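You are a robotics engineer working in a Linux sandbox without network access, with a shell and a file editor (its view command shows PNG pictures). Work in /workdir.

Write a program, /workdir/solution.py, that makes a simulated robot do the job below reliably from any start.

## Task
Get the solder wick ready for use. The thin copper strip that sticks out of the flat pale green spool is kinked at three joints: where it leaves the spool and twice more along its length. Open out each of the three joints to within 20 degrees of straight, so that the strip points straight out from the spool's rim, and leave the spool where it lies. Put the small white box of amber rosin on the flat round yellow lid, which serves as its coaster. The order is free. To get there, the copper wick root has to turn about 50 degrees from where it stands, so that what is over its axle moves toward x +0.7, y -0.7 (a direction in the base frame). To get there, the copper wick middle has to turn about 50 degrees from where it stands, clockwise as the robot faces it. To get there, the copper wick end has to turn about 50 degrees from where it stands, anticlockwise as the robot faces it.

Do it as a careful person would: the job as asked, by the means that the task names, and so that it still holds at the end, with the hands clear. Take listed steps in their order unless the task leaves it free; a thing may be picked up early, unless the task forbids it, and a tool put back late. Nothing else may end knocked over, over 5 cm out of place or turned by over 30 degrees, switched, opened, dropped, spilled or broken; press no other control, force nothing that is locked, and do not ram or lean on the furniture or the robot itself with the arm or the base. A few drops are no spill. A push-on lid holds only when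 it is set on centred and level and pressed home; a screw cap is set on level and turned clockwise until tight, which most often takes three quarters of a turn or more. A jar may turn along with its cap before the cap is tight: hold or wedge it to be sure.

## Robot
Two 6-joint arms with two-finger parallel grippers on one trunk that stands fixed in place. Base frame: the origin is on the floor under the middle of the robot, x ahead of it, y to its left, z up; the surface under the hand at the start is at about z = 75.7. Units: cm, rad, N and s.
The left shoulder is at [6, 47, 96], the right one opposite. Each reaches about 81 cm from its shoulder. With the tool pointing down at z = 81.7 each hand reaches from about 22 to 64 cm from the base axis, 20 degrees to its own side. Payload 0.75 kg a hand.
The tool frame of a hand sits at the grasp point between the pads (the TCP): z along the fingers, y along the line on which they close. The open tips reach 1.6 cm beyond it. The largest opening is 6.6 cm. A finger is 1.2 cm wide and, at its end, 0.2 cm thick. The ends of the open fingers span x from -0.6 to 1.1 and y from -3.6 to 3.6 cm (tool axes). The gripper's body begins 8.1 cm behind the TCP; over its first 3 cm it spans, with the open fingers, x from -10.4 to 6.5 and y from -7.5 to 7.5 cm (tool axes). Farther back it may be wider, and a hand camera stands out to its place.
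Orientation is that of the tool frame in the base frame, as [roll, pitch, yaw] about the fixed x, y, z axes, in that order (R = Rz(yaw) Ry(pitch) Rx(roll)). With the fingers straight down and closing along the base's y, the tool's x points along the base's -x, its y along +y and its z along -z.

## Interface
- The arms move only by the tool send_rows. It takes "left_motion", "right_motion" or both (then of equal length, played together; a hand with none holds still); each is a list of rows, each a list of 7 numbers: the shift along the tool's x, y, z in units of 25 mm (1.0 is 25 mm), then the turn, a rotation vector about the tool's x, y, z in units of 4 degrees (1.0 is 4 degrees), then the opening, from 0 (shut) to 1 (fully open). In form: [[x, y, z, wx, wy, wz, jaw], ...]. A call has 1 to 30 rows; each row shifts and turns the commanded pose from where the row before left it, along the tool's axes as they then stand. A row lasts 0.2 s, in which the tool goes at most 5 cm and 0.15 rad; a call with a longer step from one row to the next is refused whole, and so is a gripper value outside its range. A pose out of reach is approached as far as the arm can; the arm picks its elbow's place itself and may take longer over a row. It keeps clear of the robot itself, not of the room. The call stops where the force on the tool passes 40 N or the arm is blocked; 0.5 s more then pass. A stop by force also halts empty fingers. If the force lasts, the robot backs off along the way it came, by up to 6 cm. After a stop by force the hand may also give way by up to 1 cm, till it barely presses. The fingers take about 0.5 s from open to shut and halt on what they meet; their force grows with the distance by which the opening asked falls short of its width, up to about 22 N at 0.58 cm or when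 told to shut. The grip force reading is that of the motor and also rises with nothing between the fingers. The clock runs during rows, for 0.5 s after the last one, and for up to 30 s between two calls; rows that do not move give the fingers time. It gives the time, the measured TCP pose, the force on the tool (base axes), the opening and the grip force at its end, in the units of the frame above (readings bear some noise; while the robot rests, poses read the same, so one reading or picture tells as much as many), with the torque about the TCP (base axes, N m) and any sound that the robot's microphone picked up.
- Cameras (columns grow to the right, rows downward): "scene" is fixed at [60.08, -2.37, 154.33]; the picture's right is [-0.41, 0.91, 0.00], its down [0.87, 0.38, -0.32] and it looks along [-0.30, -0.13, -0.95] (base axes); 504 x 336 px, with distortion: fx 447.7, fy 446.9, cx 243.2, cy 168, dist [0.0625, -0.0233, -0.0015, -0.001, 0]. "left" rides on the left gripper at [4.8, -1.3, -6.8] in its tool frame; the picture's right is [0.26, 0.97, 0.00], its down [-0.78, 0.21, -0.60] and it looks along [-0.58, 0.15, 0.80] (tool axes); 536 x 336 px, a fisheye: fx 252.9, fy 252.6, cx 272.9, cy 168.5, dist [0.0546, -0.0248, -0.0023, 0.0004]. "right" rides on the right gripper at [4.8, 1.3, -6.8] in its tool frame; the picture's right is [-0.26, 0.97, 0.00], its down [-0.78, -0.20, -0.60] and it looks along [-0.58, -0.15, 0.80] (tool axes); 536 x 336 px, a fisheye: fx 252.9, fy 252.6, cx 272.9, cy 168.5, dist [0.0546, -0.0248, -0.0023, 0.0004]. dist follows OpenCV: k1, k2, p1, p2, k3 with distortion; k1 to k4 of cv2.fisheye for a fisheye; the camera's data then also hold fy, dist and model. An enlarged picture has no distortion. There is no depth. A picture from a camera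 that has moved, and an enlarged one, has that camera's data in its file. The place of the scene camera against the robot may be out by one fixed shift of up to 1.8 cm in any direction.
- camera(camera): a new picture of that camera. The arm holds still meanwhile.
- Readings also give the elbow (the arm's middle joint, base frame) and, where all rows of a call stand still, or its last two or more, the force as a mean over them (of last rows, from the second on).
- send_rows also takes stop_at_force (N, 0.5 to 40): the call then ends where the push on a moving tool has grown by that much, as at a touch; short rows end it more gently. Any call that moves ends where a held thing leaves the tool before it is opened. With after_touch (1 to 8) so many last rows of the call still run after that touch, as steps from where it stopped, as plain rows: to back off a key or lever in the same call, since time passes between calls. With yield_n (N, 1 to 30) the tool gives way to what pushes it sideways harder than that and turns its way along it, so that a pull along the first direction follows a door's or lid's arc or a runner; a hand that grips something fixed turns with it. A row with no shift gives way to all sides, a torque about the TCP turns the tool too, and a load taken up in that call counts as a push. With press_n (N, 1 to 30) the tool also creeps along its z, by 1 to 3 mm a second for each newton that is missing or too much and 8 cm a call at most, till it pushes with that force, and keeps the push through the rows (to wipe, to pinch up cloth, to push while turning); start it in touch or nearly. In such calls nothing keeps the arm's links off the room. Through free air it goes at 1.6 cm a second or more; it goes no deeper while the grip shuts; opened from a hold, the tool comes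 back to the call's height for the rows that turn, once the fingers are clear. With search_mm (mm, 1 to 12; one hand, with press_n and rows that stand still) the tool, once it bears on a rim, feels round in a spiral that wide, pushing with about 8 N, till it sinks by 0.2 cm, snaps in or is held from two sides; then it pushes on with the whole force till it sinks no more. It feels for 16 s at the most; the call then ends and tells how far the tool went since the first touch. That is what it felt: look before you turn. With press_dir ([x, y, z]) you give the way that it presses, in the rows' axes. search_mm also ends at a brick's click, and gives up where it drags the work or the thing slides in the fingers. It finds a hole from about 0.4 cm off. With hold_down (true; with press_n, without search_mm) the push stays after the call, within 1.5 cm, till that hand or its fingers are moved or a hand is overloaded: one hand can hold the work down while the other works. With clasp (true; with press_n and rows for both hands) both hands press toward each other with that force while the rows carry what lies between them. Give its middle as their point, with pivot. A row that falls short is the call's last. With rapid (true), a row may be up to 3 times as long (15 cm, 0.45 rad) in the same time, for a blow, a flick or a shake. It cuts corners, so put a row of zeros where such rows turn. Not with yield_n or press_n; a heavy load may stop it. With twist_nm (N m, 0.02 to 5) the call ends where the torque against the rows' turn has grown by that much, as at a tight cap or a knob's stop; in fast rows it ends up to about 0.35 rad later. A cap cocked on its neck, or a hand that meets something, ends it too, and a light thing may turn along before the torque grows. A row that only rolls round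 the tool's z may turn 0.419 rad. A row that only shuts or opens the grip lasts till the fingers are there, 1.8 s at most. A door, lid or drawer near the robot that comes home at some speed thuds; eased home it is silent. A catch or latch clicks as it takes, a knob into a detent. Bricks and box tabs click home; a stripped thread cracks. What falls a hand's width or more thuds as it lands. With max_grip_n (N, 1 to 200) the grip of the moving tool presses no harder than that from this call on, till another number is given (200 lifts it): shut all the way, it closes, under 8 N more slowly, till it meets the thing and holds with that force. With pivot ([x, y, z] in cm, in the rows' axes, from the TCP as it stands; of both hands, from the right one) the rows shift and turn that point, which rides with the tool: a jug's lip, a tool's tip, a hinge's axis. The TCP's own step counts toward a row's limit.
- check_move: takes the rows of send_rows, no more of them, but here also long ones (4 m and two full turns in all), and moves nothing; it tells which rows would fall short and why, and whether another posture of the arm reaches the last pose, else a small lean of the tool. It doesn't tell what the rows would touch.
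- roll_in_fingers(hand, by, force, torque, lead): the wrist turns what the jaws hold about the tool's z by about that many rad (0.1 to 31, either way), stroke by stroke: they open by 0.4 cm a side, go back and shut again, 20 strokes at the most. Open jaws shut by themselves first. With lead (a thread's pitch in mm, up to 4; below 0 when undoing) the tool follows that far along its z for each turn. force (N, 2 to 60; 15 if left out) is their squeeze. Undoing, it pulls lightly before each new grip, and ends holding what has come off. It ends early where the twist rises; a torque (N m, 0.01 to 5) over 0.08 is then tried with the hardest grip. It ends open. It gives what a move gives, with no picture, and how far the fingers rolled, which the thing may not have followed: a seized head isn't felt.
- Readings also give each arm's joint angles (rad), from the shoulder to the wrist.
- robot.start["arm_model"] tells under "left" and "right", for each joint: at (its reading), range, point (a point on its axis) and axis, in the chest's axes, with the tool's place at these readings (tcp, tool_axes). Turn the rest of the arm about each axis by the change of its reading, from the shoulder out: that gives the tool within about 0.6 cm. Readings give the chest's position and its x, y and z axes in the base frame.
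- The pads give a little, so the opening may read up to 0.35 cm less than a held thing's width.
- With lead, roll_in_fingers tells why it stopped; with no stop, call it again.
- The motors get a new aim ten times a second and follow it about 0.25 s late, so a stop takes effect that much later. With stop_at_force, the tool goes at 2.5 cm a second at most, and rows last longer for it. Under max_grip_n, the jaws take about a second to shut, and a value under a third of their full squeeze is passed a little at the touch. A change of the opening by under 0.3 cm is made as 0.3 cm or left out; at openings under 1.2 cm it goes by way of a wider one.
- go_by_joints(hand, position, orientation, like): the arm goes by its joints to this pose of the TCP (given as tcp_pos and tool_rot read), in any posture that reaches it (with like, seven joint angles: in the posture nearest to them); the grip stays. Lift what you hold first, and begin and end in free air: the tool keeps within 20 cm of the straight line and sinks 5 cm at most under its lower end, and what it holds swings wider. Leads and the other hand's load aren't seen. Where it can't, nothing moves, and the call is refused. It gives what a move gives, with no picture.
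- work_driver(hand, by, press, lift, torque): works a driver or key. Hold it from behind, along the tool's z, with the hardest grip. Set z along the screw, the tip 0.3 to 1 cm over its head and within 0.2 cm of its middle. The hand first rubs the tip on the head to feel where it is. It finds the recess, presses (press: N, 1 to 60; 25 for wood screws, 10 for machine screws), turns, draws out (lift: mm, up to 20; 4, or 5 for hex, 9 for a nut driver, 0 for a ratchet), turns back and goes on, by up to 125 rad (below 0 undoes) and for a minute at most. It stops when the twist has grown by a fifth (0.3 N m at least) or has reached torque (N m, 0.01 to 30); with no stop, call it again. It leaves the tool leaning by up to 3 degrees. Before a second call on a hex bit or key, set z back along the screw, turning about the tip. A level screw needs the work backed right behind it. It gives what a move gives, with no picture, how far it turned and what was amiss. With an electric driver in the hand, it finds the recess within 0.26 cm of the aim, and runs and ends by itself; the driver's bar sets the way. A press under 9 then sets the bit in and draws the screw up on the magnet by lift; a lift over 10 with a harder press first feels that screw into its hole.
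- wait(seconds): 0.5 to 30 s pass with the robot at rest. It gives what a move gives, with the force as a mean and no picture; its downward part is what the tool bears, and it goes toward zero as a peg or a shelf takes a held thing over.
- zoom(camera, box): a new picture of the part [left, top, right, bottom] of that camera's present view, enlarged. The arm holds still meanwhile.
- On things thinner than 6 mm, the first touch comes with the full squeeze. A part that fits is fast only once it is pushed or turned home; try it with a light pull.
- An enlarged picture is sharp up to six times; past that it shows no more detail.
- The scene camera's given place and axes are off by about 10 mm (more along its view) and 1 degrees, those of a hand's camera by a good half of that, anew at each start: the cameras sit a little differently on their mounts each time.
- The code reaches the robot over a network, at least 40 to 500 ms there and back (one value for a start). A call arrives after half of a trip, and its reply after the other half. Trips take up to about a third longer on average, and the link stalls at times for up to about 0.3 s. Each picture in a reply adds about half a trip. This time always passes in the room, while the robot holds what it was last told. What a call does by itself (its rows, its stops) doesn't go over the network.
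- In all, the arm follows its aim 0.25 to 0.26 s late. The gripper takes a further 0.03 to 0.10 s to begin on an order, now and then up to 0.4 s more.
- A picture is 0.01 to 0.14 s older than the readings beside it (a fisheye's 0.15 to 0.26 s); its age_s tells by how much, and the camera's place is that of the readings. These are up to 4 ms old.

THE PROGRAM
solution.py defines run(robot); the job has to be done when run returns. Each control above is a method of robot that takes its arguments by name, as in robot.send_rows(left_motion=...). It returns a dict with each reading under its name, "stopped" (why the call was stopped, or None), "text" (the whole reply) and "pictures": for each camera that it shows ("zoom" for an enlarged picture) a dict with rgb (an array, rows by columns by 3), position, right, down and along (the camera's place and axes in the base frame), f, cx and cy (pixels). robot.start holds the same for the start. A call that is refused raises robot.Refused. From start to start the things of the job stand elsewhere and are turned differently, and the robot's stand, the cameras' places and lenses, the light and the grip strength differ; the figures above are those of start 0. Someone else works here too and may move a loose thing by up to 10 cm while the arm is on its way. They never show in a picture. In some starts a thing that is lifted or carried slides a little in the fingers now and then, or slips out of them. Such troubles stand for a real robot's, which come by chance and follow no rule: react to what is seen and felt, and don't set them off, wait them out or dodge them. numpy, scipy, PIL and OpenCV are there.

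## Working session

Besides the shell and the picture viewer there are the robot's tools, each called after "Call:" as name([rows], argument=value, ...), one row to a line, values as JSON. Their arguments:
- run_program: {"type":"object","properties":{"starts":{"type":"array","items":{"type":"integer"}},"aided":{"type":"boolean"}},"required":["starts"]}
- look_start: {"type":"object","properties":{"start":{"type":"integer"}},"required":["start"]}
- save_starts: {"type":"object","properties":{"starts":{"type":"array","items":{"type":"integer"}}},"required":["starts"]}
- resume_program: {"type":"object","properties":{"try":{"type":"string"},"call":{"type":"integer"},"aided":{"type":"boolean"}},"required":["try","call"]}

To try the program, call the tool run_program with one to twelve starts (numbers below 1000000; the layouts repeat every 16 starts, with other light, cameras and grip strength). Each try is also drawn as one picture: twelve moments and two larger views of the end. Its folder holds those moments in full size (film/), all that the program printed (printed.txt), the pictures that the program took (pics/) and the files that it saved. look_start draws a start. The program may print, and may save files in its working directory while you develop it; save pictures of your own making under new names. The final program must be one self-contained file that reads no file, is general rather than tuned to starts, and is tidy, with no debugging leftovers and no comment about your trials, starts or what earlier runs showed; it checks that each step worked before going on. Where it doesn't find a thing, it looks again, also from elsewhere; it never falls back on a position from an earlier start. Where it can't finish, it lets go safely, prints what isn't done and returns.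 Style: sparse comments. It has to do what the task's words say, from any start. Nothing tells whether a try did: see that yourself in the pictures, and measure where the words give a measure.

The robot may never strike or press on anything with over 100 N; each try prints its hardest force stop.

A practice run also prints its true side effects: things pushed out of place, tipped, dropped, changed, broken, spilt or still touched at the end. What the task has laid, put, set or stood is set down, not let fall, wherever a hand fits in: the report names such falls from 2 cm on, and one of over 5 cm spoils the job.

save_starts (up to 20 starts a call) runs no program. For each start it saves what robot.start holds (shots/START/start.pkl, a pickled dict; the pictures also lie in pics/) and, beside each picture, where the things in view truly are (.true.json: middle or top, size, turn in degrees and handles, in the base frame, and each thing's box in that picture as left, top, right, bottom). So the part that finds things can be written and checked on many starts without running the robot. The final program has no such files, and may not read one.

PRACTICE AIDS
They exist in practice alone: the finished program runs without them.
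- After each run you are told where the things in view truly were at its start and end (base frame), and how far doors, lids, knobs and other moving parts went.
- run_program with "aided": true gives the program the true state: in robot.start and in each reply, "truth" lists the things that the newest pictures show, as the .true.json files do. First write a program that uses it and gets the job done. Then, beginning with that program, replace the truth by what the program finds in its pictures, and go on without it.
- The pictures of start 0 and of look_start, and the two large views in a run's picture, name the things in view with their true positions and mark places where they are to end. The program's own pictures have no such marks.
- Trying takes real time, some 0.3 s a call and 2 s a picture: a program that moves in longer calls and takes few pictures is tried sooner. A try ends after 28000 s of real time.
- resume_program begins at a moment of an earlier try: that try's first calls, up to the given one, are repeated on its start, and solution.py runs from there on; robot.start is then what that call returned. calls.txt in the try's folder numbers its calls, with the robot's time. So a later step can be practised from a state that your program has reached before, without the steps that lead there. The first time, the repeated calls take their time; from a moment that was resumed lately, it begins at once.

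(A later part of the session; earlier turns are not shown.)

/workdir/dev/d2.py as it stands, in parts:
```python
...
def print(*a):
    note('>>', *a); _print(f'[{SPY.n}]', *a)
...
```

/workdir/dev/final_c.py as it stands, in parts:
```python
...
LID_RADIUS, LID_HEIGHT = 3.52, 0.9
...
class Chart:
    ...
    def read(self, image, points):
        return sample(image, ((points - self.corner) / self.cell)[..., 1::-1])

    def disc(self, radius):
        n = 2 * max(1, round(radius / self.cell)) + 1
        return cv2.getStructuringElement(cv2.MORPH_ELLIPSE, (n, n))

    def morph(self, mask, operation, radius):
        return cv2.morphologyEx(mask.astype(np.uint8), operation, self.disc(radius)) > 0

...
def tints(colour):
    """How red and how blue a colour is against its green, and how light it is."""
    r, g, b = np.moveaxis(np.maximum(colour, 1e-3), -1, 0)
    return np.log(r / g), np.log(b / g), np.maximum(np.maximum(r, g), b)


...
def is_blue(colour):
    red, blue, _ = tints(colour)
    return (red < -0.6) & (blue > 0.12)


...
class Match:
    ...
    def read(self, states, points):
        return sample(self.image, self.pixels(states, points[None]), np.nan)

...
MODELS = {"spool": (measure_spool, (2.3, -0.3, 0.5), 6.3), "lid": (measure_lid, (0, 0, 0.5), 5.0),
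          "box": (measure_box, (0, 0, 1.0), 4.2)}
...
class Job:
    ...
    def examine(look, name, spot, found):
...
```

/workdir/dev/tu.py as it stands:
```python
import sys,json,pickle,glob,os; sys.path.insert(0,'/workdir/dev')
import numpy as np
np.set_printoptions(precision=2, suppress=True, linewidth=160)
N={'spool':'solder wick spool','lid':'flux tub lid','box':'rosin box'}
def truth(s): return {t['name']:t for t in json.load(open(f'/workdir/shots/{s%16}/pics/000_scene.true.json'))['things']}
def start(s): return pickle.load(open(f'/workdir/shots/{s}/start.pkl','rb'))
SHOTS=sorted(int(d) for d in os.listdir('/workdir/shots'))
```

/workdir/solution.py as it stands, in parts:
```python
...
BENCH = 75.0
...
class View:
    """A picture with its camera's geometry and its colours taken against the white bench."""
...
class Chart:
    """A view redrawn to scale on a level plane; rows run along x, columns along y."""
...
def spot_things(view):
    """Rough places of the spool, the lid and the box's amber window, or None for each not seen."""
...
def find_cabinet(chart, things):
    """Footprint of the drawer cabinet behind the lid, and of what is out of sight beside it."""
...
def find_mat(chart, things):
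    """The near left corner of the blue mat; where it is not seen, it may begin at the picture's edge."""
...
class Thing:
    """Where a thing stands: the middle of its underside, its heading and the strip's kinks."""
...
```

Call:
run_program(starts=[212,213,214,215,216,217,219,220,221,222,223,225])

```text
start 212: the program ran to its end; ended at 251 s after 191 calls; force stops 0; side effects: none; picture: runs/047_start212/film.png
truly, at the start (base frame, cm): copper wick root middle [38.5, -13.3, 75.9], turned to 49.9 degrees (shut -60.0, open 60.0); copper wick middle middle [39.4, -14.2, 76.5], turned to -50.0 degrees (shut -60.0, open 60.0); copper wick end middle [40.3, -15.2, 77.2], turned to 50.0 degrees (shut -60.0, open 60.0); rosin box middle [47.1, -16.3, 76.1], turned -48.0 degrees; flux tub lid middle [53.3, -5.0, 75.4], turned -90.0 degrees; ring light switch middle [37.9, -46.2, 102.1], turned to 44.0 degrees (shut 0.0, open 44.0); microscope head middle [31.2, -50.0, 104.7], slid to -0.12 (shut -2.0, open 2.0); flux paste tub middle [36.1, -37.2, 77.8], turned 71.0 degrees; solder wick spool middle [37.0, -11.0, 75.4], turned -90.0 degrees; microscope cord middle [53.3, -42.0, 85.0]; zoom knob middle [27.2, -52.3, 99.6], turned to 0.0 degrees (shut 0.0, open 270.0); battery cell pack middle [48.0, -39.3, 78.2], turned -90.0 degrees; dust blower middle [31.8, -44.7, 78.8]; heat tape roll middle [46.9, -39.5, 77.0], turned -90.0 degrees; speakers drawer middle [67.6, 1.3, 86.1], slid to 0.0 (shut 0.0, open 9.5); focus knob middle [41.1, -57.6, 96.5], turned to -17.9 degrees (shut -300.0, open 300.0)
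truly, at the end (base frame, cm): copper wick root middle [38.4, -13.8, 75.2], turned to -9.0 degrees (shut -60.0, open 60.0); copper wick middle middle [39.5, -15.0, 75.1], turned to 8.4 degrees (shut -60.0, open 60.0); copper wick end middle [40.5, -16.3, 75.0], turned to 0.3 degrees (shut -60.0, open 60.0); rosin box middle [53.6, -5.0, 77.0], turned 2.0 degrees; flux tub lid middle [53.4, -4.9, 75.4], turned -90.0 degrees; solder wick spool middle [36.8, -11.4, 75.4], turned -92.0 degrees; flux paste tub middle [36.1, -37.2, 77.8], turned 71.0 degrees; zoom knob middle [27.2, -52.3, 99.6], turned to 0.0 degrees (shut 0.0, open 270.0); microscope head middle [31.2, -50.0, 104.7], slid to -0.12 (shut -2.0, open 2.0); dust blower middle [31.8, -44.7, 78.8]; ring light switch middle [37.9, -46.2, 102.1], turned to 44.0 degrees (shut 0.0, open 44.0); heat tape roll middle [46.9, -39.5, 77.0], turned -90.0 degrees
truly, parts that move: copper wick root turns from -60 (shut) to 60 (open) degrees: 49.9 at the start, -9.5 to 50.8 on the way, -9 at the end; copper wick middle turns from -60 (shut) to 60 (open) degrees: -50 at the start, -51.3 to 9.9 on the way, 8.4 at the end; copper wick end turns from -60 (shut) to 60 (open) degrees: 50 at the start, 0.3 to 50 on the way, 0.3 at the end; ring light switch turns from 0 (shut) to 44 (open) degrees: 44 at the start, 44 to 44 on the way, 44 at the end; microscope head slides from -20 (shut) to 20 (open) mm: -1.2 at the start, -1.2 to -1.2 on the way, -1.2 at the end; zoom knob turns from 0 (shut) to 270 (open) degrees: 0 at the start, 0 to 0 on the way, 0 at the end; speakers drawer slides from 0 (shut) to 95 (open) mm: 0 at the start, 0 to 0 on the way, 0 at the end; focus knob turns from -300 (shut) to 300 (open) degrees: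 -17.9 at the start, -17.9 to -17.9 on the way, -17.9 at the end
Looking again: the right camera lost the box
The strip is straight and the box stands on the lid.

start 213: the program ran to its end; ended at 247 s after 163 calls; force stops 0; side effects: none; picture: runs/047_start213/film.png
truly, at the start (base frame, cm): copper wick root middle [48.5, -13.2, 75.9], turned to 49.9 degrees (shut -60.0, open 60.0); copper wick middle middle [49.4, -14.2, 76.5], turned to -50.0 degrees (shut -60.0, open 60.0); copper wick end middle [50.3, -15.2, 77.2], turned to 50.0 degrees (shut -60.0, open 60.0); rosin box middle [57.7, -20.1, 76.1], turned 74.0 degrees; flux tub lid middle [56.0, -5.0, 75.4], turned -90.0 degrees; ring light switch middle [48.0, -46.1, 102.3], turned to 44.0 degrees (shut 0.0, open 44.0); microscope head middle [41.2, -50.0, 104.8], slid to -0.0 (shut -2.0, open 2.0); zoom knob middle [37.2, -52.3, 99.7], turned to 0.0 degrees (shut 0.0, open 270.0); flux paste tub middle [46.9, -36.4, 77.8], turned 164.0 degrees; dust blower middle [41.8, -44.6, 78.8]; solder wick spool middle [47.0, -11.0, 75.4], turned -90.0 degrees; microscope cord middle [63.3, -41.9, 85.1]; cameras drawer middle [70.3, 8.0, 86.1], slid to 0.0 (shut 0.0, open 9.5); battery cell pack middle [58.0, -39.3, 78.2], turned -90.0 degrees; speakers drawer middle [70.3, 1.3, 86.1], slid to 0.0 (shut 0.0, open 9.5); heat tape roll middle [56.9, -39.5, 77.0], turned -90.0 degrees
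truly, at the end (base frame, cm): copper wick root middle [48.2, -14.0, 75.2], turned to -9.0 degrees (shut -60.0, open 60.0); copper wick middle middle [49.3, -15.2, 75.1], turned to 8.2 degrees (shut -60.0, open 60.0); copper wick end middle [50.3, -16.6, 75.0], turned to 0.6 degrees (shut -60.0, open 60.0); rosin box middle [56.1, -4.8, 77.0], turned 110.0 degrees; flux tub lid middle [56.2, -4.7, 75.4], turned -89.0 degrees; zoom knob middle [37.2, -52.3, 99.7], turned to 0.0 degrees (shut 0.0, open 270.0); solder wick spool middle [46.7, -11.5, 75.4], turned -93.0 degrees; microscope head middle [41.2, -50.0, 104.8], slid to -0.0 (shut -2.0, open 2.0); dust blower middle [41.8, -44.6, 78.8]; flux paste tub middle [46.9, -36.4, 77.8], turned 164.0 degrees; ring light thumbscrew middle [38.8, -54.3, 97.1], turned to -0.0 degrees (shut 0.0, open 360.0)
truly, parts that move: copper wick root turns from -60 (shut) to 60 (open) degrees: 49.9 at the start, -9.8 to 49.9 on the way, -9 at the end; copper wick middle turns from -60 (shut) to 60 (open) degrees: -50 at the start, -55.2 to 11.5 on the way, 8.2 at the end; copper wick end turns from -60 (shut) to 60 (open) degrees: 50 at the start, 0.6 to 50 on the way, 0.6 at the end; ring light switch turns from 0 (shut) to 44 (open) degrees: 44 at the start, 44 to 44 on the way, 44 at the end; microscope head slides from -20 (shut) to 20 (open) mm: -0 at the start, -0 to -0 on the way, -0 at the end; zoom knob turns from 0 (shut) to 270 (open) degrees: 0 at the start, 0 to 0 on the way, 0 at the end; cameras drawer slides from 0 (shut) to 95 (open) mm: 0 at the start, 0 to 0 on the way, 0 at the end; speakers drawer slides from 0 (shut) to 95 (open) mm: 0 at the start, 0 to 0 on the way, 0 at the end
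The strip is straight and the box stands on the lid.

start 214: the program ran to its end; ended at 294 s after 176 calls; force stops 0; side effects: none; picture: runs/047_start214/film.png
truly, at the start (base frame, cm): copper wick root middle [43.5, -8.3, 75.9], turned to 49.9 degrees (shut -60.0, open 60.0); copper wick middle middle [44.4, -9.2, 76.5], turned to -50.0 degrees (shut -60.0, open 60.0); copper wick end middle [45.3, -10.2, 77.2], turned to 50.0 degrees (shut -60.0, open 60.0); rosin box middle [49.6, -9.1, 76.1], turned -59.0 degrees; flux tub lid middle [54.0, 4.2, 75.4], turned -90.0 degrees; microscope head middle [36.2, -45.0, 104.8], slid to -0.0 (shut -2.0, open 2.0); zoom knob middle [32.2, -47.3, 99.7], turned to 0.0 degrees (shut 0.0, open 270.0); solder wick spool middle [42.0, -6.0, 75.4], turned -90.0 degrees; flux paste tub middle [40.6, -31.9, 77.8], turned -145.0 degrees; speakers drawer middle [68.3, 10.5, 86.1], slid to 0.0 (shut 0.0, open 9.5); cameras drawer middle [68.3, 17.2, 86.1], slid to 0.0 (shut 0.0, open 9.5); motors drawer middle [68.3, 3.8, 86.1], slid to 0.0 (shut 0.0, open 9.5); shields drawer middle [68.3, 10.5, 81.4], slid to 0.0 (shut 0.0, open 9.5); dust blower middle [36.8, -39.7, 78.8]; chips drawer middle [68.3, 17.2, 81.4], slid to 0.0 (shut 0.0, open 9.5); trays drawer middle [68.3, 3.8, 81.4], slid to 0.0 (shut 0.0, open 9.5)
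truly, at the end (base frame, cm): copper wick root middle [43.1, -9.2, 75.2], turned to -8.9 degrees (shut -60.0, open 60.0); copper wick middle middle [44.1, -10.3, 75.1], turned to 8.1 degrees (shut -60.0, open 60.0); copper wick end middle [45.1, -11.7, 75.0], turned to 0.7 degrees (shut -60.0, open 60.0); rosin box middle [54.3, 4.4, 77.0], turned 45.0 degrees; flux tub lid middle [54.0, 4.1, 75.4], turned -90.0 degrees; microscope head middle [36.2, -45.0, 104.8], slid to -0.0 (shut -2.0, open 2.0); flux paste tub middle [40.6, -31.9, 77.8], turned -145.0 degrees; dust blower middle [36.8, -39.7, 78.8]; ring light switch middle [42.9, -41.2, 102.3], turned to 44.0 degrees (shut 0.0, open 44.0); solder wick spool middle [41.5, -6.6, 75.4], turned -93.0 degrees
truly, parts that move: copper wick root turns from -60 (shut) to 60 (open) degrees: 49.9 at the start, -9.7 to 49.9 on the way, -8.9 at the end; copper wick middle turns from -60 (shut) to 60 (open) degrees: -50 at the start, -52.8 to 9.8 on the way, 8.1 at the end; copper wick end turns from -60 (shut) to 60 (open) degrees: 50 at the start, 0.7 to 50 on the way, 0.7 at the end; microscope head slides from -20 (shut) to 20 (open) mm: -0 at the start, -0 to -0 on the way, -0 at the end; zoom knob turns from 0 (shut) to 270 (open) degrees: 0 at the start, 0 to 0 on the way, 0 at the end; speakers drawer slides from 0 (shut) to 95 (open) mm: 0 at the start, 0 to 0 on the way, 0 at the end; cameras drawer slides from 0 (shut) to 95 (open) mm: 0 at the start, 0 to 0 on the way, 0 at the end; motors drawer slides from 0 (shut) to 95 (open) mm: 0 at the start, 0 to 0 on the way, 0 at the end
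The strip is straight and the box stands on the lid.

start 215: the program ran to its end; ended at 271 s after 229 calls; force stops 0; side effects: none; picture: runs/047_start215/film.png
truly, at the start (base frame, cm): rosin box middle [53.2, -21.9, 76.1], turned 33.0 degrees; flux tub lid middle [50.9, 0.0, 75.4], turned -90.0 degrees; microscope head middle [36.2, -45.0, 104.8], slid to -0.0 (shut -2.0, open 2.0); flux paste tub middle [41.5, -30.7, 77.8], turned -74.0 degrees; zoom knob middle [32.2, -47.3, 99.7], turned to 0.0 degrees (shut 0.0, open 270.0); ring light thumbscrew middle [33.8, -49.3, 97.1], turned to -0.0 degrees (shut 0.0, open 360.0); dust blower middle [36.8, -39.7, 78.8]; battery cell pack middle [53.0, -34.3, 78.2], turned -90.0 degrees; heat tape roll middle [51.9, -34.5, 77.0], turned -90.0 degrees; solder wick spool middle [42.0, -6.0, 75.4], turned -90.0 degrees; microscope cord middle [58.3, -36.9, 85.1]; grey chip middle [39.6, -49.2, 76.1], turned -94.0 degrees; green chip middle [40.8, -50.6, 76.1], turned -94.0 degrees; speakers drawer middle [65.2, 6.3, 86.1], slid to 0.0 (shut 0.0, open 9.5); cameras drawer middle [65.2, 13.0, 86.1], slid to 0.0 (shut 0.0, open 9.5); solder paste jar middle [36.6, -53.0, 77.5], turned 10.0 degrees
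truly, at the end (base frame, cm): rosin box middle [51.4, 0.2, 77.0], turned 107.0 degrees; flux tub lid middle [51.1, 0.2, 75.4], turned -90.0 degrees; microscope head middle [36.2, -45.0, 104.8], slid to -0.0 (shut -2.0, open 2.0); dust blower middle [36.8, -39.7, 78.8]; flux paste tub middle [41.5, -30.7, 77.8], turned -74.0 degrees; ring light switch middle [42.9, -41.2, 102.3], turned to 44.0 degrees (shut 0.0, open 44.0); solder wick spool middle [42.3, -6.1, 75.4], turned -90.0 degrees
truly, parts that move: microscope head slides from -20 (shut) to 20 (open) mm: -0 at the start, -0 to -0 on the way, -0 at the end; zoom knob turns from 0 (shut) to 270 (open) degrees: 0 at the start, 0 to 0 on the way, 0 at the end; ring light thumbscrew turns from 0 (shut) to 360 (open) degrees: -0 at the start, -0 to -0 on the way, -0 at the end; speakers drawer slides from 0 (shut) to 95 (open) mm: 0 at the start, 0 to 0 on the way, 0 at the end; cameras drawer slides from 0 (shut) to 95 (open) mm: 0 at the start, 0 to 0 on the way, 0 at the end; motors drawer slides from 0 (shut) to 95 (open) mm: 0 at the start, 0 to 0 on the way, 0 at the end; shields drawer slides from 0 (shut) to 95 (open) mm: 0 at the start, 0 to 0 on the way, 0 at the end; chips drawer slides from 0 (shut) to 95 (open) mm: 0 at the start, 0 to 0 on the way, 0 at the end
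Looking again: the right camera lost the box
The strip is straight and the box stands on the lid.

start 216: the program ran to its end; ended at 233 s after 177 calls; force stops 0; side effects: none; picture: runs/047_start216/film.png
truly, at the start (base frame, cm): rosin box middle [56.8, -9.5, 76.1], turned 110.0 degrees; flux tub lid middle [54.0, -1.1, 75.4], turned -90.0 degrees; microscope head middle [36.2, -50.0, 104.8], slid to -0.0 (shut -2.0, open 2.0); zoom knob middle [32.2, -52.3, 99.7], turned to 0.0 degrees (shut 0.0, open 270.0); flux paste tub middle [41.3, -35.0, 77.8], turned -57.0 degrees; solder wick spool middle [42.0, -11.0, 75.4], turned -90.0 degrees; dust blower middle [36.8, -44.7, 78.8]; speakers drawer middle [68.3, 5.2, 86.1], slid to 0.0 (shut 0.0, open 9.5); battery cell pack middle [53.0, -39.3, 78.2], turned -90.0 degrees; microscope cord middle [58.3, -41.9, 85.1]; motors drawer middle [68.3, -1.5, 86.1], slid to 0.0 (shut 0.0, open 9.5); heat tape roll middle [51.9, -39.5, 77.0], turned -90.0 degrees; cameras drawer middle [68.3, 11.9, 86.1], slid to 0.0 (shut 0.0, open 9.5); ports drawer middle [68.3, -8.2, 86.1], slid to 0.0 (shut 0.0, open 9.5); shields drawer middle [68.3, 5.2, 81.4], slid to 0.0 (shut 0.0, open 9.5); trays drawer middle [68.3, -1.5, 81.4], slid to 0.0 (shut 0.0, open 9.5)
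truly, at the end (base frame, cm): rosin box middle [54.8, -1.0, 77.0], turned 112.0 degrees; flux tub lid middle [54.1, -1.0, 75.4], turned -91.0 degrees; solder wick spool middle [42.1, -11.4, 75.4], turned -87.0 degrees; flux paste tub middle [41.3, -35.0, 77.8], turned -57.0 degrees; microscope head middle [36.2, -50.0, 104.8], slid to -0.0 (shut -2.0, open 2.0); dust blower middle [36.8, -44.7, 78.8]
truly, parts that move: microscope head slides from -20 (shut) to 20 (open) mm: -0 at the start, -0 to -0 on the way, -0 at the end; zoom knob turns from 0 (shut) to 270 (open) degrees: 0 at the start, 0 to 0 on the way, 0 at the end; speakers drawer slides from 0 (shut) to 95 (open) mm: 0 at the start, 0 to 0 on the way, 0 at the end; motors drawer slides from 0 (shut) to 95 (open) mm: 0 at the start, 0 to 0 on the way, 0 at the end; cameras drawer slides from 0 (shut) to 95 (open) mm: 0 at the start, 0 to 0 on the way, 0 at the end; ports drawer slides from 0 (shut) to 95 (open) mm: 0 at the start, 0 to 0 on the way, 0 at the end; shields drawer slides from 0 (shut) to 95 (open) mm: 0 at the start, 0 to 0 on the way, 0 at the end; trays drawer slides from 0 (shut) to 95 (open) mm: 0 at the start, 0 to 0 on the way, 0 at the end
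The strip is straight and the box stands on the lid.

start 217: the program ran to its end; ended at 212 s after 158 calls; force stops 0; side effects: none; picture: runs/047_start217/film.png
truly, at the start (base frame, cm): copper wick root middle [43.5, 1.7, 75.9], turned to 49.9 degrees (shut -60.0, open 60.0); copper wick end middle [45.3, -0.2, 77.2], turned to 50.0 degrees (shut -60.0, open 60.0); rosin box middle [49.7, 2.0, 76.1], turned -106.0 degrees; flux tub lid middle [51.0, 10.0, 75.4], turned -90.0 degrees; ring light switch middle [42.9, -31.2, 102.3], turned to 44.0 degrees (shut 0.0, open 44.0); microscope head middle [36.2, -35.0, 104.8], slid to -0.0 (shut -2.0, open 2.0); solder wick spool middle [42.0, 4.0, 75.4], turned -90.0 degrees; zoom knob middle [32.2, -37.3, 99.7], turned to 0.0 degrees (shut 0.0, open 270.0); flux paste tub middle [36.5, -20.2, 77.8], turned 138.0 degrees; speakers drawer middle [65.3, 16.3, 86.1], slid to 0.0 (shut 0.0, open 9.5); cameras drawer middle [65.3, 23.0, 86.1], slid to 0.0 (shut 0.0, open 9.5); motors drawer middle [65.3, 9.6, 86.1], slid to 0.0 (shut 0.0, open 9.5); shields drawer middle [65.3, 16.3, 81.4], slid to 0.0 (shut 0.0, open 9.5); dust blower middle [36.8, -29.7, 78.8]; chips drawer middle [65.3, 23.0, 81.4], slid to 0.0 (shut 0.0, open 9.5); trays drawer middle [65.3, 9.6, 81.4], slid to 0.0 (shut 0.0, open 9.5)
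truly, at the end (base frame, cm): copper wick root middle [43.2, 2.3, 75.2], turned to -6.1 degrees (shut -60.0, open 60.0); copper wick end middle [45.4, -0.1, 75.0], turned to 3.5 degrees (shut -60.0, open 60.0); rosin box middle [51.8, 9.9, 77.0], turned -88.0 degrees; flux tub lid middle [51.2, 10.0, 75.4], turned -90.0 degrees; zoom knob middle [32.2, -37.3, 99.7], turned to 0.0 degrees (shut 0.0, open 270.0); microscope head middle [36.2, -35.0, 104.8], slid to -0.0 (shut -2.0, open 2.0); ring light thumbscrew middle [33.8, -39.3, 97.1], turned to -0.0 degrees (shut 0.0, open 360.0); flux paste tub middle [36.5, -20.2, 77.8], turned 138.0 degrees; dust blower middle [36.8, -29.7, 78.8]; ring light switch middle [42.9, -31.2, 102.3], turned to 44.0 degrees (shut 0.0, open 44.0); solder wick spool middle [41.4, 4.6, 75.4], turned -88.0 degrees; solder paste jar middle [36.6, -43.0, 77.5], turned 10.0 degrees; grey chip middle [39.6, -39.2, 76.1], turned -94.0 degrees; soldering iron middle [27.1, -49.5, 76.4], turned 180.0 degrees; green chip middle [40.8, -40.6, 76.1], turned -94.0 degrees
truly, parts that move: copper wick root turns from -60 (shut) to 60 (open) degrees: 49.9 at the start, -9.7 to 49.9 on the way, -6.1 at the end; copper wick end turns from -60 (shut) to 60 (open) degrees: 50 at the start, 3.5 to 50 on the way, 3.5 at the end; ring light switch turns from 0 (shut) to 44 (open) degrees: 44 at the start, 44 to 44 on the way, 44 at the end; microscope head slides from -20 (shut) to 20 (open) mm: -0 at the start, -0 to -0 on the way, -0 at the end; zoom knob turns from 0 (shut) to 270 (open) degrees: 0 at the start, 0 to 0 on the way, 0 at the end; speakers drawer slides from 0 (shut) to 95 (open) mm: 0 at the start, 0 to 0 on the way, 0 at the end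; cameras drawer slides from 0 (shut) to 95 (open) mm: 0 at the start, 0 to 0 on the way, 0 at the end; motors drawer slides from 0 (shut) to 95 (open) mm: 0 at the start, 0 to 0 on the way, 0 at the end
The strip is straight and the box stands on the lid.

start 219: the program ran to its end; ended at 240 s after 170 calls; force stops 0; side effects: none; picture: runs/047_start219/film.png
truly, at the start (base frame, cm): copper wick root middle [43.5, -8.2, 75.9], turned to 49.9 degrees (shut -60.0, open 60.0); copper wick middle middle [44.4, -9.2, 76.5], turned to -50.0 degrees (shut -60.0, open 60.0); copper wick end middle [45.3, -10.2, 77.2], turned to 50.0 degrees (shut -60.0, open 60.0); rosin box middle [53.5, -9.7, 76.1], turned -71.0 degrees; flux tub lid middle [54.0, 3.5, 75.4], turned -90.0 degrees; microscope head middle [36.2, -45.0, 104.8], slid to -0.0 (shut -2.0, open 2.0); solder wick spool middle [42.0, -6.0, 75.4], turned -90.0 degrees; zoom knob middle [32.2, -47.3, 99.7], turned to 0.0 degrees (shut 0.0, open 270.0); flux paste tub middle [42.6, -32.2, 77.8], turned -82.0 degrees; motors drawer middle [68.3, 3.2, 86.1], slid to 0.0 (shut 0.0, open 9.5); speakers drawer middle [68.3, 9.9, 86.1], slid to 0.0 (shut 0.0, open 9.5); dust blower middle [36.8, -39.6, 78.8]; microscope cord middle [58.3, -36.9, 85.1]; ports drawer middle [68.3, -3.5, 86.1], slid to 0.0 (shut 0.0, open 9.5); battery cell pack middle [53.0, -34.3, 78.2], turned -90.0 degrees; trays drawer middle [68.3, 3.2, 81.4], slid to 0.0 (shut 0.0, open 9.5)
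truly, at the end (base frame, cm): copper wick root middle [43.7, -8.5, 75.2], turned to -9.0 degrees (shut -60.0, open 60.0); copper wick middle middle [44.8, -9.7, 75.1], turned to 8.3 degrees (shut -60.0, open 60.0); copper wick end middle [45.9, -11.0, 75.0], turned to 0.5 degrees (shut -60.0, open 60.0); rosin box middle [54.0, 3.5, 77.0], turned -27.0 degrees; flux tub lid middle [54.1, 3.4, 75.4], turned -90.0 degrees; microscope head middle [36.2, -45.0, 104.8], slid to -0.0 (shut -2.0, open 2.0); dust blower middle [36.8, -39.6, 78.8]; flux paste tub middle [42.6, -32.2, 77.8], turned -82.0 degrees; solder wick spool middle [42.1, -6.0, 75.4], turned -91.0 degrees
truly, parts that move: copper wick root turns from -60 (shut) to 60 (open) degrees: 49.9 at the start, -9.8 to 50.1 on the way, -9 at the end; copper wick middle turns from -60 (shut) to 60 (open) degrees: -50 at the start, -53.6 to 10.3 on the way, 8.3 at the end; copper wick end turns from -60 (shut) to 60 (open) degrees: 50 at the start, 0.5 to 50 on the way, 0.5 at the end; microscope head slides from -20 (shut) to 20 (open) mm: -0 at the start, -0 to -0 on the way, -0 at the end; zoom knob turns from 0 (shut) to 270 (open) degrees: 0 at the start, 0 to 0 on the way, 0 at the end; motors drawer slides from 0 (shut) to 95 (open) mm: 0 at the start, 0 to 0 on the way, 0 at the end; speakers drawer slides from 0 (shut) to 95 (open) mm: 0 at the start, 0 to 0 on the way, 0 at the end; ports drawer slides from 0 (shut) to 95 (open) mm: 0 at the start, 0 to 0 on the way, 0 at the end
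The strip is straight and the box stands on the lid.

start 220: the program ran to its end; ended at 187 s after 154 calls; force stops 0; side effects: none; picture: runs/047_start220/film.png
truly, at the start (base frame, cm): rosin box middle [42.5, -17.6, 76.1], turned -67.0 degrees; flux tub lid middle [51.1, -5.0, 75.4], turned -90.0 degrees; ring light switch middle [43.0, -46.1, 102.3], turned to 44.0 degrees (shut 0.0, open 44.0); microscope head middle [36.2, -50.0, 104.8], slid to -0.0 (shut -2.0, open 2.0); zoom knob middle [32.2, -52.3, 99.7], turned to 0.0 degrees (shut 0.0, open 270.0); flux paste tub middle [34.6, -36.1, 77.8], turned -6.0 degrees; dust blower middle [36.8, -44.6, 78.8]; solder wick spool middle [42.0, -11.0, 75.4], turned -90.0 degrees; microscope cord middle [58.3, -41.9, 85.1]; battery cell pack middle [53.0, -39.3, 78.2], turned -90.0 degrees; speakers drawer middle [65.4, 1.3, 86.1], slid to 0.0 (shut 0.0, open 9.5); cameras drawer middle [65.4, 8.0, 86.1], slid to 0.0 (shut 0.0, open 9.5); heat tape roll middle [51.9, -39.5, 77.0], turned -90.0 degrees; motors drawer middle [65.4, -5.4, 86.1], slid to 0.0 (shut 0.0, open 9.5); shields drawer middle [65.4, 1.3, 81.4], slid to 0.0 (shut 0.0, open 9.5); chips drawer middle [65.4, 8.0, 81.4], slid to 0.0 (shut 0.0, open 9.5)
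truly, at the end (base frame, cm): rosin box middle [51.3, -5.2, 77.0], turned -9.0 degrees; flux tub lid middle [51.2, -5.1, 75.4], turned -90.0 degrees; flux paste tub middle [34.6, -36.1, 77.8], turned -6.0 degrees; solder wick spool middle [41.7, -10.8, 75.4], turned -90.0 degrees; microscope head middle [36.2, -50.0, 104.8], slid to -0.0 (shut -2.0, open 2.0); dust blower middle [36.8, -44.6, 78.8]; ring light switch middle [43.0, -46.1, 102.3], turned to 44.0 degrees (shut 0.0, open 44.0)
truly, parts that move: ring light switch turns from 0 (shut) to 44 (open) degrees: 44 at the start, 44 to 44 on the way, 44 at the end; microscope head slides from -20 (shut) to 20 (open) mm: -0 at the start, -0 to -0 on the way, -0 at the end; zoom knob turns from 0 (shut) to 270 (open) degrees: 0 at the start, 0 to 0 on the way, 0 at the end; speakers drawer slides from 0 (shut) to 95 (open) mm: 0 at the start, 0 to 0 on the way, 0 at the end; cameras drawer slides from 0 (shut) to 95 (open) mm: 0 at the start, 0 to 0 on the way, 0 at the end; motors drawer slides from 0 (shut) to 95 (open) mm: 0 at the start, 0 to 0 on the way, 0 at the end; shields drawer slides from 0 (shut) to 95 (open) mm: 0 at the start, 0 to 0 on the way, 0 at the end; chips drawer slides from 0 (shut) to 95 (open) mm: 0 at the start, 0 to 0 on the way, 0 at the end
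The strip is straight and the box stands on the lid.

start 221: the program ran to its end; ended at 342 s after 255 calls; force stops 0; side effects: none; picture: runs/047_start221/film.png
truly, at the start (base frame, cm): rosin box middle [57.0, -14.3, 76.1], turned -171.0 degrees; flux tub lid middle [56.0, 5.0, 75.4], turned -90.0 degrees; microscope head middle [41.2, -40.0, 104.8], slid to -0.0 (shut -2.0, open 2.0); ring light switch middle [47.9, -36.2, 102.3], turned to 44.0 degrees (shut 0.0, open 44.0); zoom knob middle [37.2, -42.3, 99.7], turned to 0.0 degrees (shut 0.0, open 270.0); flux paste tub middle [41.4, -25.8, 77.8], turned 23.0 degrees; dust blower middle [41.8, -34.7, 78.8]; solder wick spool middle [47.0, -1.0, 75.4], turned -90.0 degrees; focus knob middle [51.1, -47.6, 96.5], turned to -0.2 degrees (shut -300.0, open 300.0); battery cell pack middle [58.0, -29.4, 78.2], turned -90.0 degrees; heat tape roll middle [56.9, -29.5, 77.0], turned -90.0 degrees; microscope cord middle [63.3, -31.9, 85.1]; speakers drawer middle [70.3, 11.3, 86.1], slid to 0.0 (shut 0.0, open 9.5); cameras drawer middle [70.3, 18.0, 86.1], slid to 0.0 (shut 0.0, open 9.5); motors drawer middle [70.3, 4.6, 86.1], slid to 0.0 (shut 0.0, open 9.5); grey chip middle [44.6, -44.2, 76.1], turned -94.0 degrees
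truly, at the end (base frame, cm): rosin box middle [56.1, 5.2, 77.0], turned -117.0 degrees; flux tub lid middle [56.0, 5.3, 75.4], turned -89.0 degrees; flux paste tub middle [41.4, -25.8, 77.8], turned 23.0 degrees; microscope head middle [41.2, -40.0, 104.8], slid to -0.0 (shut -2.0, open 2.0); dust blower middle [41.8, -34.7, 78.8]; ring light switch middle [47.9, -36.2, 102.3], turned to 44.0 degrees (shut 0.0, open 44.0)
truly, parts that move: microscope head slides from -20 (shut) to 20 (open) mm: -0 at the start, -0 to -0 on the way, -0 at the end; ring light switch turns from 0 (shut) to 44 (open) degrees: 44 at the start, 44 to 44 on the way, 44 at the end; zoom knob turns from 0 (shut) to 270 (open) degrees: 0 at the start, 0 to 0 on the way, 0 at the end; focus knob turns from -300 (shut) to 300 (open) degrees: -0.2 at the start, -0.2 to -0.2 on the way, -0.2 at the end; speakers drawer slides from 0 (shut) to 95 (open) mm: 0 at the start, 0 to 0 on the way, 0 at the end; cameras drawer slides from 0 (shut) to 95 (open) mm: 0 at the start, 0 to 0 on the way, 0 at the end; motors drawer slides from 0 (shut) to 95 (open) mm: 0 at the start, 0 to 0 on the way, 0 at the end; ports drawer slides from 0 (shut) to 95 (open) mm: 0 at the start, 0 to 0 on the way, 0 at the end
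The strip is straight and the box stands on the lid.

start 222: the program ran to its end; ended at 204 s after 154 calls; force stops 0; side effects: none; picture: runs/047_start222/film.png
truly, at the start (base frame, cm): rosin box middle [48.2, 4.0, 76.1], turned 21.0 degrees; flux tub lid middle [57.8, 10.0, 75.4], turned -90.0 degrees; ring light switch middle [43.0, -31.1, 102.3], turned to 44.0 degrees (shut 0.0, open 44.0); microscope head middle [36.2, -35.0, 104.8], slid to -0.0 (shut -2.0, open 2.0); zoom knob middle [32.2, -37.3, 99.7], turned to 0.0 degrees (shut 0.0, open 270.0); flux paste tub middle [42.1, -22.3, 77.8], turned -83.0 degrees; solder wick spool middle [42.0, 4.0, 75.4], turned -90.0 degrees; dust blower middle [36.8, -29.6, 78.8]; battery cell pack middle [53.0, -24.3, 78.2], turned -90.0 degrees; microscope cord middle [58.3, -26.9, 85.1]; heat tape roll middle [51.9, -24.5, 77.0], turned -90.0 degrees; grey chip middle [39.6, -39.2, 76.1], turned -94.0 degrees; green chip middle [40.8, -40.6, 76.1], turned -94.0 degrees; solder paste jar middle [36.6, -43.0, 77.5], turned 10.0 degrees; speakers drawer middle [72.1, 16.3, 86.1], slid to 0.0 (shut 0.0, open 9.5); motors drawer middle [72.1, 9.6, 86.1], slid to 0.0 (shut 0.0, open 9.5)
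truly, at the end (base frame, cm): rosin box middle [57.9, 10.1, 77.0], turned -4.0 degrees; flux tub lid middle [58.1, 10.0, 75.4], turned -90.0 degrees; microscope head middle [36.2, -35.0, 104.8], slid to -0.0 (shut -2.0, open 2.0); ring light switch middle [43.0, -31.1, 102.3], turned to 44.0 degrees (shut 0.0, open 44.0); dust blower middle [36.8, -29.6, 78.8]; flux paste tub middle [42.1, -22.3, 77.8], turned -83.0 degrees; solder wick spool middle [41.5, 4.6, 75.4], turned -86.0 degrees; solder paste jar middle [36.6, -43.0, 77.5], turned 10.0 degrees; grey chip middle [39.6, -39.2, 76.1], turned -94.0 degrees; soldering iron middle [27.1, -49.5, 76.4], turned 180.0 degrees; green chip middle [40.8, -40.6, 76.1], turned -94.0 degrees
truly, parts that move: ring light switch turns from 0 (shut) to 44 (open) degrees: 44 at the start, 44 to 44 on the way, 44 at the end; microscope head slides from -20 (shut) to 20 (open) mm: -0 at the start, -0 to -0 on the way, -0 at the end; zoom knob turns from 0 (shut) to 270 (open) degrees: 0 at the start, 0 to 0 on the way, 0 at the end; speakers drawer slides from 0 (shut) to 95 (open) mm: 0 at the start, 0 to 0 on the way, 0 at the end; motors drawer slides from 0 (shut) to 95 (open) mm: 0 at the start, 0 to 0 on the way, 0 at the end; copper wick root turns from -60 (shut) to 60 (open) degrees: 49.9 at the start, -9.8 to 49.9 on the way, -8.8 at the end; copper wick middle turns from -60 (shut) to 60 (open) degrees: -50 at the start, -55.2 to 10.2 on the way, 7.9 at the end; copper wick end turns from -60 (shut) to 60 (open) degrees: 50 at the start, 0.8 to 50 on the way, 0.8 at the end
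The strip is straight and the box stands on the lid.

start 223: the program ran to its end; ended at 211 s after 146 calls; force stops 0; side effects: none; picture: runs/047_start223/film.png
truly, at the start (base frame, cm): rosin box middle [52.6, 7.8, 76.1], turned -156.0 degrees; flux tub lid middle [49.7, 15.0, 75.4], turned -90.0 degrees; flux paste tub middle [37.8, -15.3, 77.8], turned -9.0 degrees; microscope head middle [36.2, -30.0, 104.8], slid to -0.0 (shut -2.0, open 2.0); dust blower middle [36.8, -24.7, 78.8]; solder wick spool middle [42.0, 9.0, 75.4], turned -90.0 degrees; battery cell pack middle [53.0, -19.3, 78.2], turned -90.0 degrees; heat tape roll middle [51.9, -19.5, 77.0], turned -90.0 degrees; microscope cord middle [58.3, -21.9, 85.1]; speakers drawer middle [64.0, 21.3, 86.1], slid to 0.0 (shut 0.0, open 9.5); motors drawer middle [64.0, 14.6, 86.1], slid to 0.0 (shut 0.0, open 9.5); cameras drawer middle [64.0, 28.0, 86.1], slid to 0.0 (shut 0.0, open 9.5); shields drawer middle [64.0, 21.3, 81.4], slid to 0.0 (shut 0.0, open 9.5); ports drawer middle [64.0, 7.9, 86.1], slid to 0.0 (shut 0.0, open 9.5); trays drawer middle [64.0, 14.6, 81.4], slid to 0.0 (shut 0.0, open 9.5); chips drawer middle [64.0, 28.0, 81.4], slid to 0.0 (shut 0.0, open 9.5)
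truly, at the end (base frame, cm): copper wick end middle [45.7, 4.2, 75.0], turned to 0.0 degrees (shut -60.0, open 60.0); rosin box middle [52.6, 7.8, 76.1], turned -156.0 degrees; flux tub lid middle [49.7, 15.0, 75.4], turned -90.0 degrees; microscope head middle [36.2, -30.0, 104.8], slid to -0.0 (shut -2.0, open 2.0); dust blower middle [36.8, -24.7, 78.8]; flux paste tub middle [37.8, -15.3, 77.8], turned -9.0 degrees; soldering iron middle [27.1, -44.5, 76.4], turned 180.0 degrees; solder paste jar middle [36.6, -38.0, 77.5], turned 10.0 degrees; grey chip middle [39.6, -34.2, 76.1], turned -94.0 degrees; solder wick spool middle [41.9, 9.1, 75.4], turned -91.0 degrees; green chip middle [40.8, -35.6, 76.1], turned -94.0 degrees; phone main board middle [34.4, -48.8, 77.3], turned -64.0 degrees; paste jar lid middle [43.5, -38.1, 76.4], turned -90.0 degrees; board holder middle [36.0, -47.7, 76.9], turned -64.0 degrees; holder jaw middle [37.1, -47.1, 77.1], slid to -0.01 (shut -0.3, open 0.8)
truly, parts that move: microscope head slides from -20 (shut) to 20 (open) mm: -0 at the start, -0 to -0 on the way, -0 at the end; speakers drawer slides from 0 (shut) to 95 (open) mm: 0 at the start, 0 to 0 on the way, 0 at the end; motors drawer slides from 0 (shut) to 95 (open) mm: 0 at the start, 0 to 0 on the way, 0 at the end; cameras drawer slides from 0 (shut) to 95 (open) mm: 0 at the start, 0 to 0 on the way, 0 at the end; shields drawer slides from 0 (shut) to 95 (open) mm: 0 at the start, 0 to 0 on the way, 0 at the end; ports drawer slides from 0 (shut) to 95 (open) mm: 0 at the start, 0 to 0 on the way, 0 at the end; trays drawer slides from 0 (shut) to 95 (open) mm: 0 at the start, 0 to 0 on the way, 0 at the end; chips drawer slides from 0 (shut) to 95 (open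) mm: 0 at the start, 0 to 0 on the way, 0 at the end
Looking again: neither hand can get there safely
Looking again: neither hand can get there safely
Looking again: neither hand can get there safely
Looking again: neither hand can get there safely
Looking again: neither hand can get there safely
Looking again: neither hand can get there safely
Looking again: neither hand can get there safely
Looking again: neither hand can get there safely
Looking again: neither hand can get there safely
Looking again: neither hand can get there safely
Looking again: neither hand can get there safely
Looking again: neither hand can get there safely
Looking again: neither hand can get there safely
Not done: put the box on the lid

start 225: the program ran to its end; ended at 257 s after 164 calls; force stops 0; side effects: none; picture: runs/047_start225/film.png
truly, at the start (base frame, cm): copper wick root middle [48.5, -8.2, 75.9], turned to 49.9 degrees (shut -60.0, open 60.0); copper wick middle middle [49.4, -9.2, 76.5], turned to -50.0 degrees (shut -60.0, open 60.0); copper wick end middle [50.3, -10.2, 77.2], turned to 50.0 degrees (shut -60.0, open 60.0); rosin box middle [55.8, -6.5, 76.1], turned 11.0 degrees; flux tub lid middle [55.5, 0.0, 75.4], turned -90.0 degrees; ring light switch middle [48.0, -41.1, 102.3], turned to 44.0 degrees (shut 0.0, open 44.0); microscope head middle [41.2, -45.0, 104.8], slid to -0.0 (shut -2.0, open 2.0); zoom knob middle [37.2, -47.3, 99.7], turned to 0.0 degrees (shut 0.0, open 270.0); solder wick spool middle [47.0, -6.0, 75.4], turned -90.0 degrees; flux paste tub middle [45.8, -32.8, 77.8], turned -25.0 degrees; dust blower middle [41.8, -39.6, 78.8]; speakers drawer middle [69.8, 6.3, 86.1], slid to 0.0 (shut 0.0, open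 9.5); cameras drawer middle [69.8, 13.0, 86.1], slid to 0.0 (shut 0.0, open 9.5); motors drawer middle [69.8, -0.4, 86.1], slid to 0.0 (shut 0.0, open 9.5); shields drawer middle [69.8, 6.3, 81.4], slid to 0.0 (shut 0.0, open 9.5); chips drawer middle [69.8, 13.0, 81.4], slid to 0.0 (shut 0.0, open 9.5)
truly, at the end (base frame, cm): copper wick root middle [48.8, -8.9, 75.2], turned to -9.7 degrees (shut -60.0, open 60.0); copper wick middle middle [50.0, -10.0, 75.0], turned to 9.7 degrees (shut -60.0, open 60.0); copper wick end middle [51.0, -11.3, 75.2], turned to 12.1 degrees (shut -60.0, open 60.0); rosin box middle [55.8, 0.1, 77.0], turned 32.0 degrees; flux tub lid middle [55.4, 0.0, 75.4], turned -90.0 degrees; zoom knob middle [37.2, -47.3, 99.7], turned to 0.0 degrees (shut 0.0, open 270.0); microscope head middle [41.2, -45.0, 104.8], slid to -0.0 (shut -2.0, open 2.0); ring light thumbscrew middle [38.8, -49.3, 97.1], turned to -0.0 degrees (shut 0.0, open 360.0); dust blower middle [41.8, -39.6, 78.8]; flux paste tub middle [45.8, -32.8, 77.8], turned -25.0 degrees; ring light switch middle [48.0, -41.1, 102.3], turned to 44.0 degrees (shut 0.0, open 44.0); solder wick spool middle [47.1, -6.5, 75.4], turned -89.0 degrees
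truly, parts that move: copper wick root turns from -60 (shut) to 60 (open) degrees: 49.9 at the start, -9.9 to 49.9 on the way, -9.7 at the end; copper wick middle turns from -60 (shut) to 60 (open) degrees: -50 at the start, -59.9 to 11.2 on the way, 9.7 at the end; copper wick end turns from -60 (shut) to 60 (open) degrees: 50 at the start, 12.1 to 50 on the way, 12.1 at the end; ring light switch turns from 0 (shut) to 44 (open) degrees: 44 at the start, 44 to 44 on the way, 44 at the end; microscope head slides from -20 (shut) to 20 (open) mm: -0 at the start, -0 to -0 on the way, -0 at the end; zoom knob turns from 0 (shut) to 270 (open) degrees: 0 at the start, 0 to 0 on the way, 0 at the end; speakers drawer slides from 0 (shut) to 95 (open) mm: 0 at the start, 0 to 0 on the way, 0 at the end; cameras drawer slides from 0 (shut) to 95 (open) mm: 0 at the start, 0 to 0 on the way, 0 at the end
The strip is straight and the box stands on the lid.
```

```bash
cd /workdir/dev; cat t7.py | head -20; ls ../runs/047_start223/pics | grep scene | head -8; cat > t50.py <<'E'
import sys, json, glob, numpy as np, cv2
from PIL import Image
sys.path.insert(0,'/workdir')
from solution import *
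def load(f):
    pic=json.load(open(f)); pic['rgb']=np.array(Image.open(f[:-4]+'png'))[...,:3]; return pic
def first_survey(d,k=1):
    f=sorted(glob.glob(d+'/pics/*_scene.json'))[k]
    scene=View(load(f)); sp=spot_things(scene)
    th={n:Thing([*sp[n][:2],75]) for n in sp if sp[n] is not None}
    ch=Chart(scene,(47,0,BENCH),(37,50),0.25)
    return scene,ch,th
if __name__=='__main__':
    ims=[]
    for d in sys.argv[1:]:
        scene,ch,th=first_survey('/workdir/runs/'+d)
        cab=find_cabinet(ch,th); print(d,{n:t.at.round(1) for n,t in th.items()},'mat',find_mat(ch,th).round(1),'front',ch.points[cab][:,0].min(),ch.points[cab][:,1].min(),ch.points[cab][:,1].max())
        im=(np.clip(ch.colour*0.8,0,1)*255).astype(np.uint8); e=cab^cv2.erode(cab.astype(np.uint8),np.ones((3,3))).astype(bool); im[e]=(255,0,0)
        ims.append(cv2.resize(im,None,fx=2,fy=2))
    Image.fromarray(np.hstack(ims)).save('/tmp/m.png')
E
python3 t50.py 047_start223 046_start207
```

```text
from tu import *
import time
exec(''.join(open(f'/workdir/dev/p{i}.py').read() for i in (1,2,3,4,5)))
def tthing(d,name):
    T=d['truth']; t=T[N[name]]; at=[*t['centre'][:2],t['foot_top_z'][0]]
    if name=='spool': return Thing(at,t['yaw']+45,[T.get('copper wick '+n,{'now':x})['now'] for n,x in (('root',50),('middle',-50),('end',50))])
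    return Thing(at,t['yaw'])
def getview(d):
    if 'side' not in d: return View(d['pic'])
    h=Hand.__new__(Hand); h.pose,h.axes,h.camera_offset,h.width=d['pose'],d['axes'],d['offset'],d['width']
    load=None
    if d['name']=='lid' and d['width']>1:
        b=tthing(d,'box'); w=d['width']; L=2.4 if w<3 else 1.0
        P=grid((-L-.5,L+.5),(-w/2-.2,w/2+.2),(-1.45-.4,1.1))@turn('z',d['pose'][3]).T-0.7*d['axes'][:,2]
        load=P@d['axes']
    return h.view(d['pic'],load)
def draw(v,m,name):
    im=v.rgb[:,:,::-1].copy(); im[v.hidden>0]=im[v.hidden>0]//2+np.uint8([60,0,0]); s=m.state[None]
    E={'lid':lambda:np.vstack([circle(LID_RADIUS,.05),circle(LID_RADIUS-.05,.87)]),'box':lambda:m.edges,'spool':lambda:np.vstack([circle(r,.8) for r in LABEL_RADII]+[pieces(strip_joints(np.diff(m.state[6:],prepend=0)),1)])}[name]()
    P=m.pixels(s,E[None])[0].reshape(-1,2,2)
000_scene.json
000_scene.png
004_scene.json
004_scene.png
111_scene.json
111_scene.png
115_scene.json
115_scene.png
047_start223 {'spool': array([42.7,  9.7, 75. ]), 'lid': array([50.4, 15.6, 75. ]), 'box': array([52. ,  8.1, 75. ])} mat [ 29.2 -10.8  75. ] front 54.0 -50.0 37.5
046_start207 {'spool': array([40.4,  9.8, 75. ]), 'lid': array([48., 16., 75.]), 'box': array([50.5,  8.5, 75. ])} mat [ 27.8 -10.8  75. ] front 55.0 -50.0 50.0
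```

View /tmp/m.png

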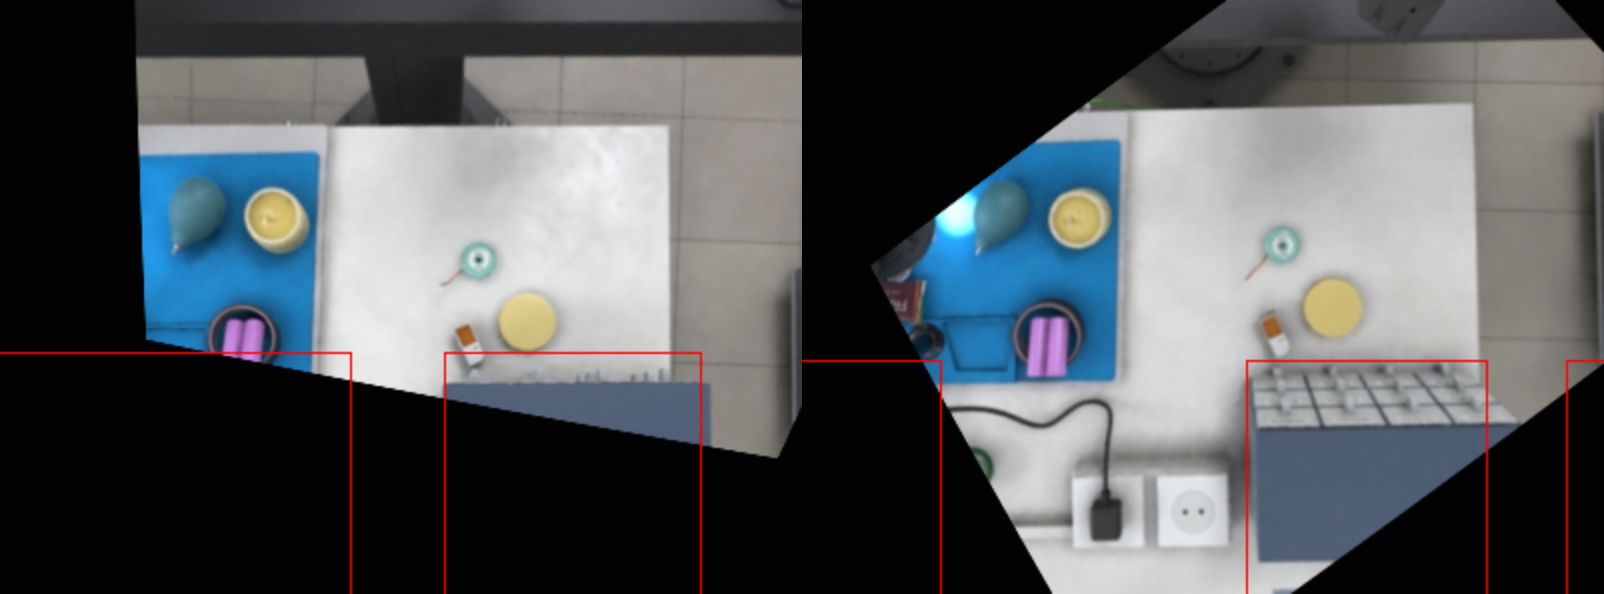

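```bash
cd /workdir/dev; cat > t51.py <<'E'
import sys, json, glob, os, pickle, numpy as np, cv2
from PIL import Image
exec(''.join(open(f'/workdir/dev/p{i}.py').read() for i in (1,2,3,4,5,6)))
def load(f):
    pic=json.load(open(f)); pic['rgb']=np.array(Image.open(f[:-4]+'png'))[...,:3]; return pic
def survey(d):
    cache='/tmp/sv_'+os.path.basename(d)+'.pkl'
    fs=sorted(glob.glob(d+'/pics/*.json')); k=[i for i,f in enumerate(fs) if f.endswith('_scene.json')][1]
    scene=View(load(fs[k])); ch=Chart(scene,(47,0,BENCH),(37,50),0.25)
    if os.path.exists(cache):
        return scene,ch,{n:Thing(*v) for n,v in pickle.load(open(cache,'rb')).items()}
    sp=spot_things(scene); it=iter(fs[k+1:]); found={}
    for n in MODELS:
        found[n]=Job.examine(lambda *a:View(load(next(it))),n,sp[n],found)
    pickle.dump({n:(t.at,t.yaw) for n,t in found.items()},open(cache,'wb'))
    return scene,ch,found
def masks(chart,things):
    x, y = chart.points[..., 0], chart.points[..., 1]
    red, blue, light = tints(chart.colour)
    lid = things["lid"].at
    seen = chart.morph(chart.seen, cv2.MORPH_ERODE, 0.5)
    zone = seen & (x > lid[0] + LID_RADIUS) & (np.abs(y - lid[1]) < 22)
    zone &= ~chart.morph(is_blue(chart.colour), cv2.MORPH_DILATE, 2.5)
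    for thing in things.values():
        zone &= np.hypot(x - thing.at[0], y - thing.at[1]) > 4.3
    slate = zone & (blue > 0.14) & (red < -0.08)
    seams = zone & (light < 0.88 * cv2.morphologyEx(light, cv2.MORPH_CLOSE, chart.disc(0.6)))
    body = chart.morph(chart.morph(slate | seams, cv2.MORPH_CLOSE, 2.2), cv2.MORPH_OPEN, 0.5)
    return slate,seams,body
if __name__=='__main__':
    ims=[]
    for d in sys.argv[1:]:
        scene,ch,th=survey('/workdir/runs/'+d)
        cab=find_cabinet(ch,th); print(d,{n:t.at.round(1) for n,t in th.items()},'cam',scene.at,'front',ch.points[cab][:,0].min())
        im=(np.clip(ch.colour*0.8,0,1)*255).astype(np.uint8); e=cab^cv2.erode(cab.astype(np.uint8),np.ones((3,3))).astype(bool); im[e]=(255,0,0)
        sl,se,b=masks(ch,th); i2=im.copy(); i2[b]=(255,255,0); i2[sl]=(0,0,255); i2[se]=(0,200,0)
        ims.append(np.vstack([cv2.resize(i[140:240,170:380],None,fx=4,fy=4,interpolation=0) for i in (im,i2)]))
    Image.fromarray(np.hstack(ims)).save('/tmp/m.png')
E
python3 t51.py 047_start223 046_start207
```

```text
047_start223 {'spool': array([42.6,  9.7, 75. ]), 'lid': array([50.2, 15.8, 75. ]), 'box': array([53.2,  8.6, 75. ])} cam [ 62.12   5.79 149.62] front 54.0
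046_start207 {'spool': array([40.5,  9.8, 75. ]), 'lid': array([48.1, 16.2, 75. ]), 'box': array([51.2,  8.8, 75. ])} cam [ 26.55   1.16 154.31] front 55.0
```

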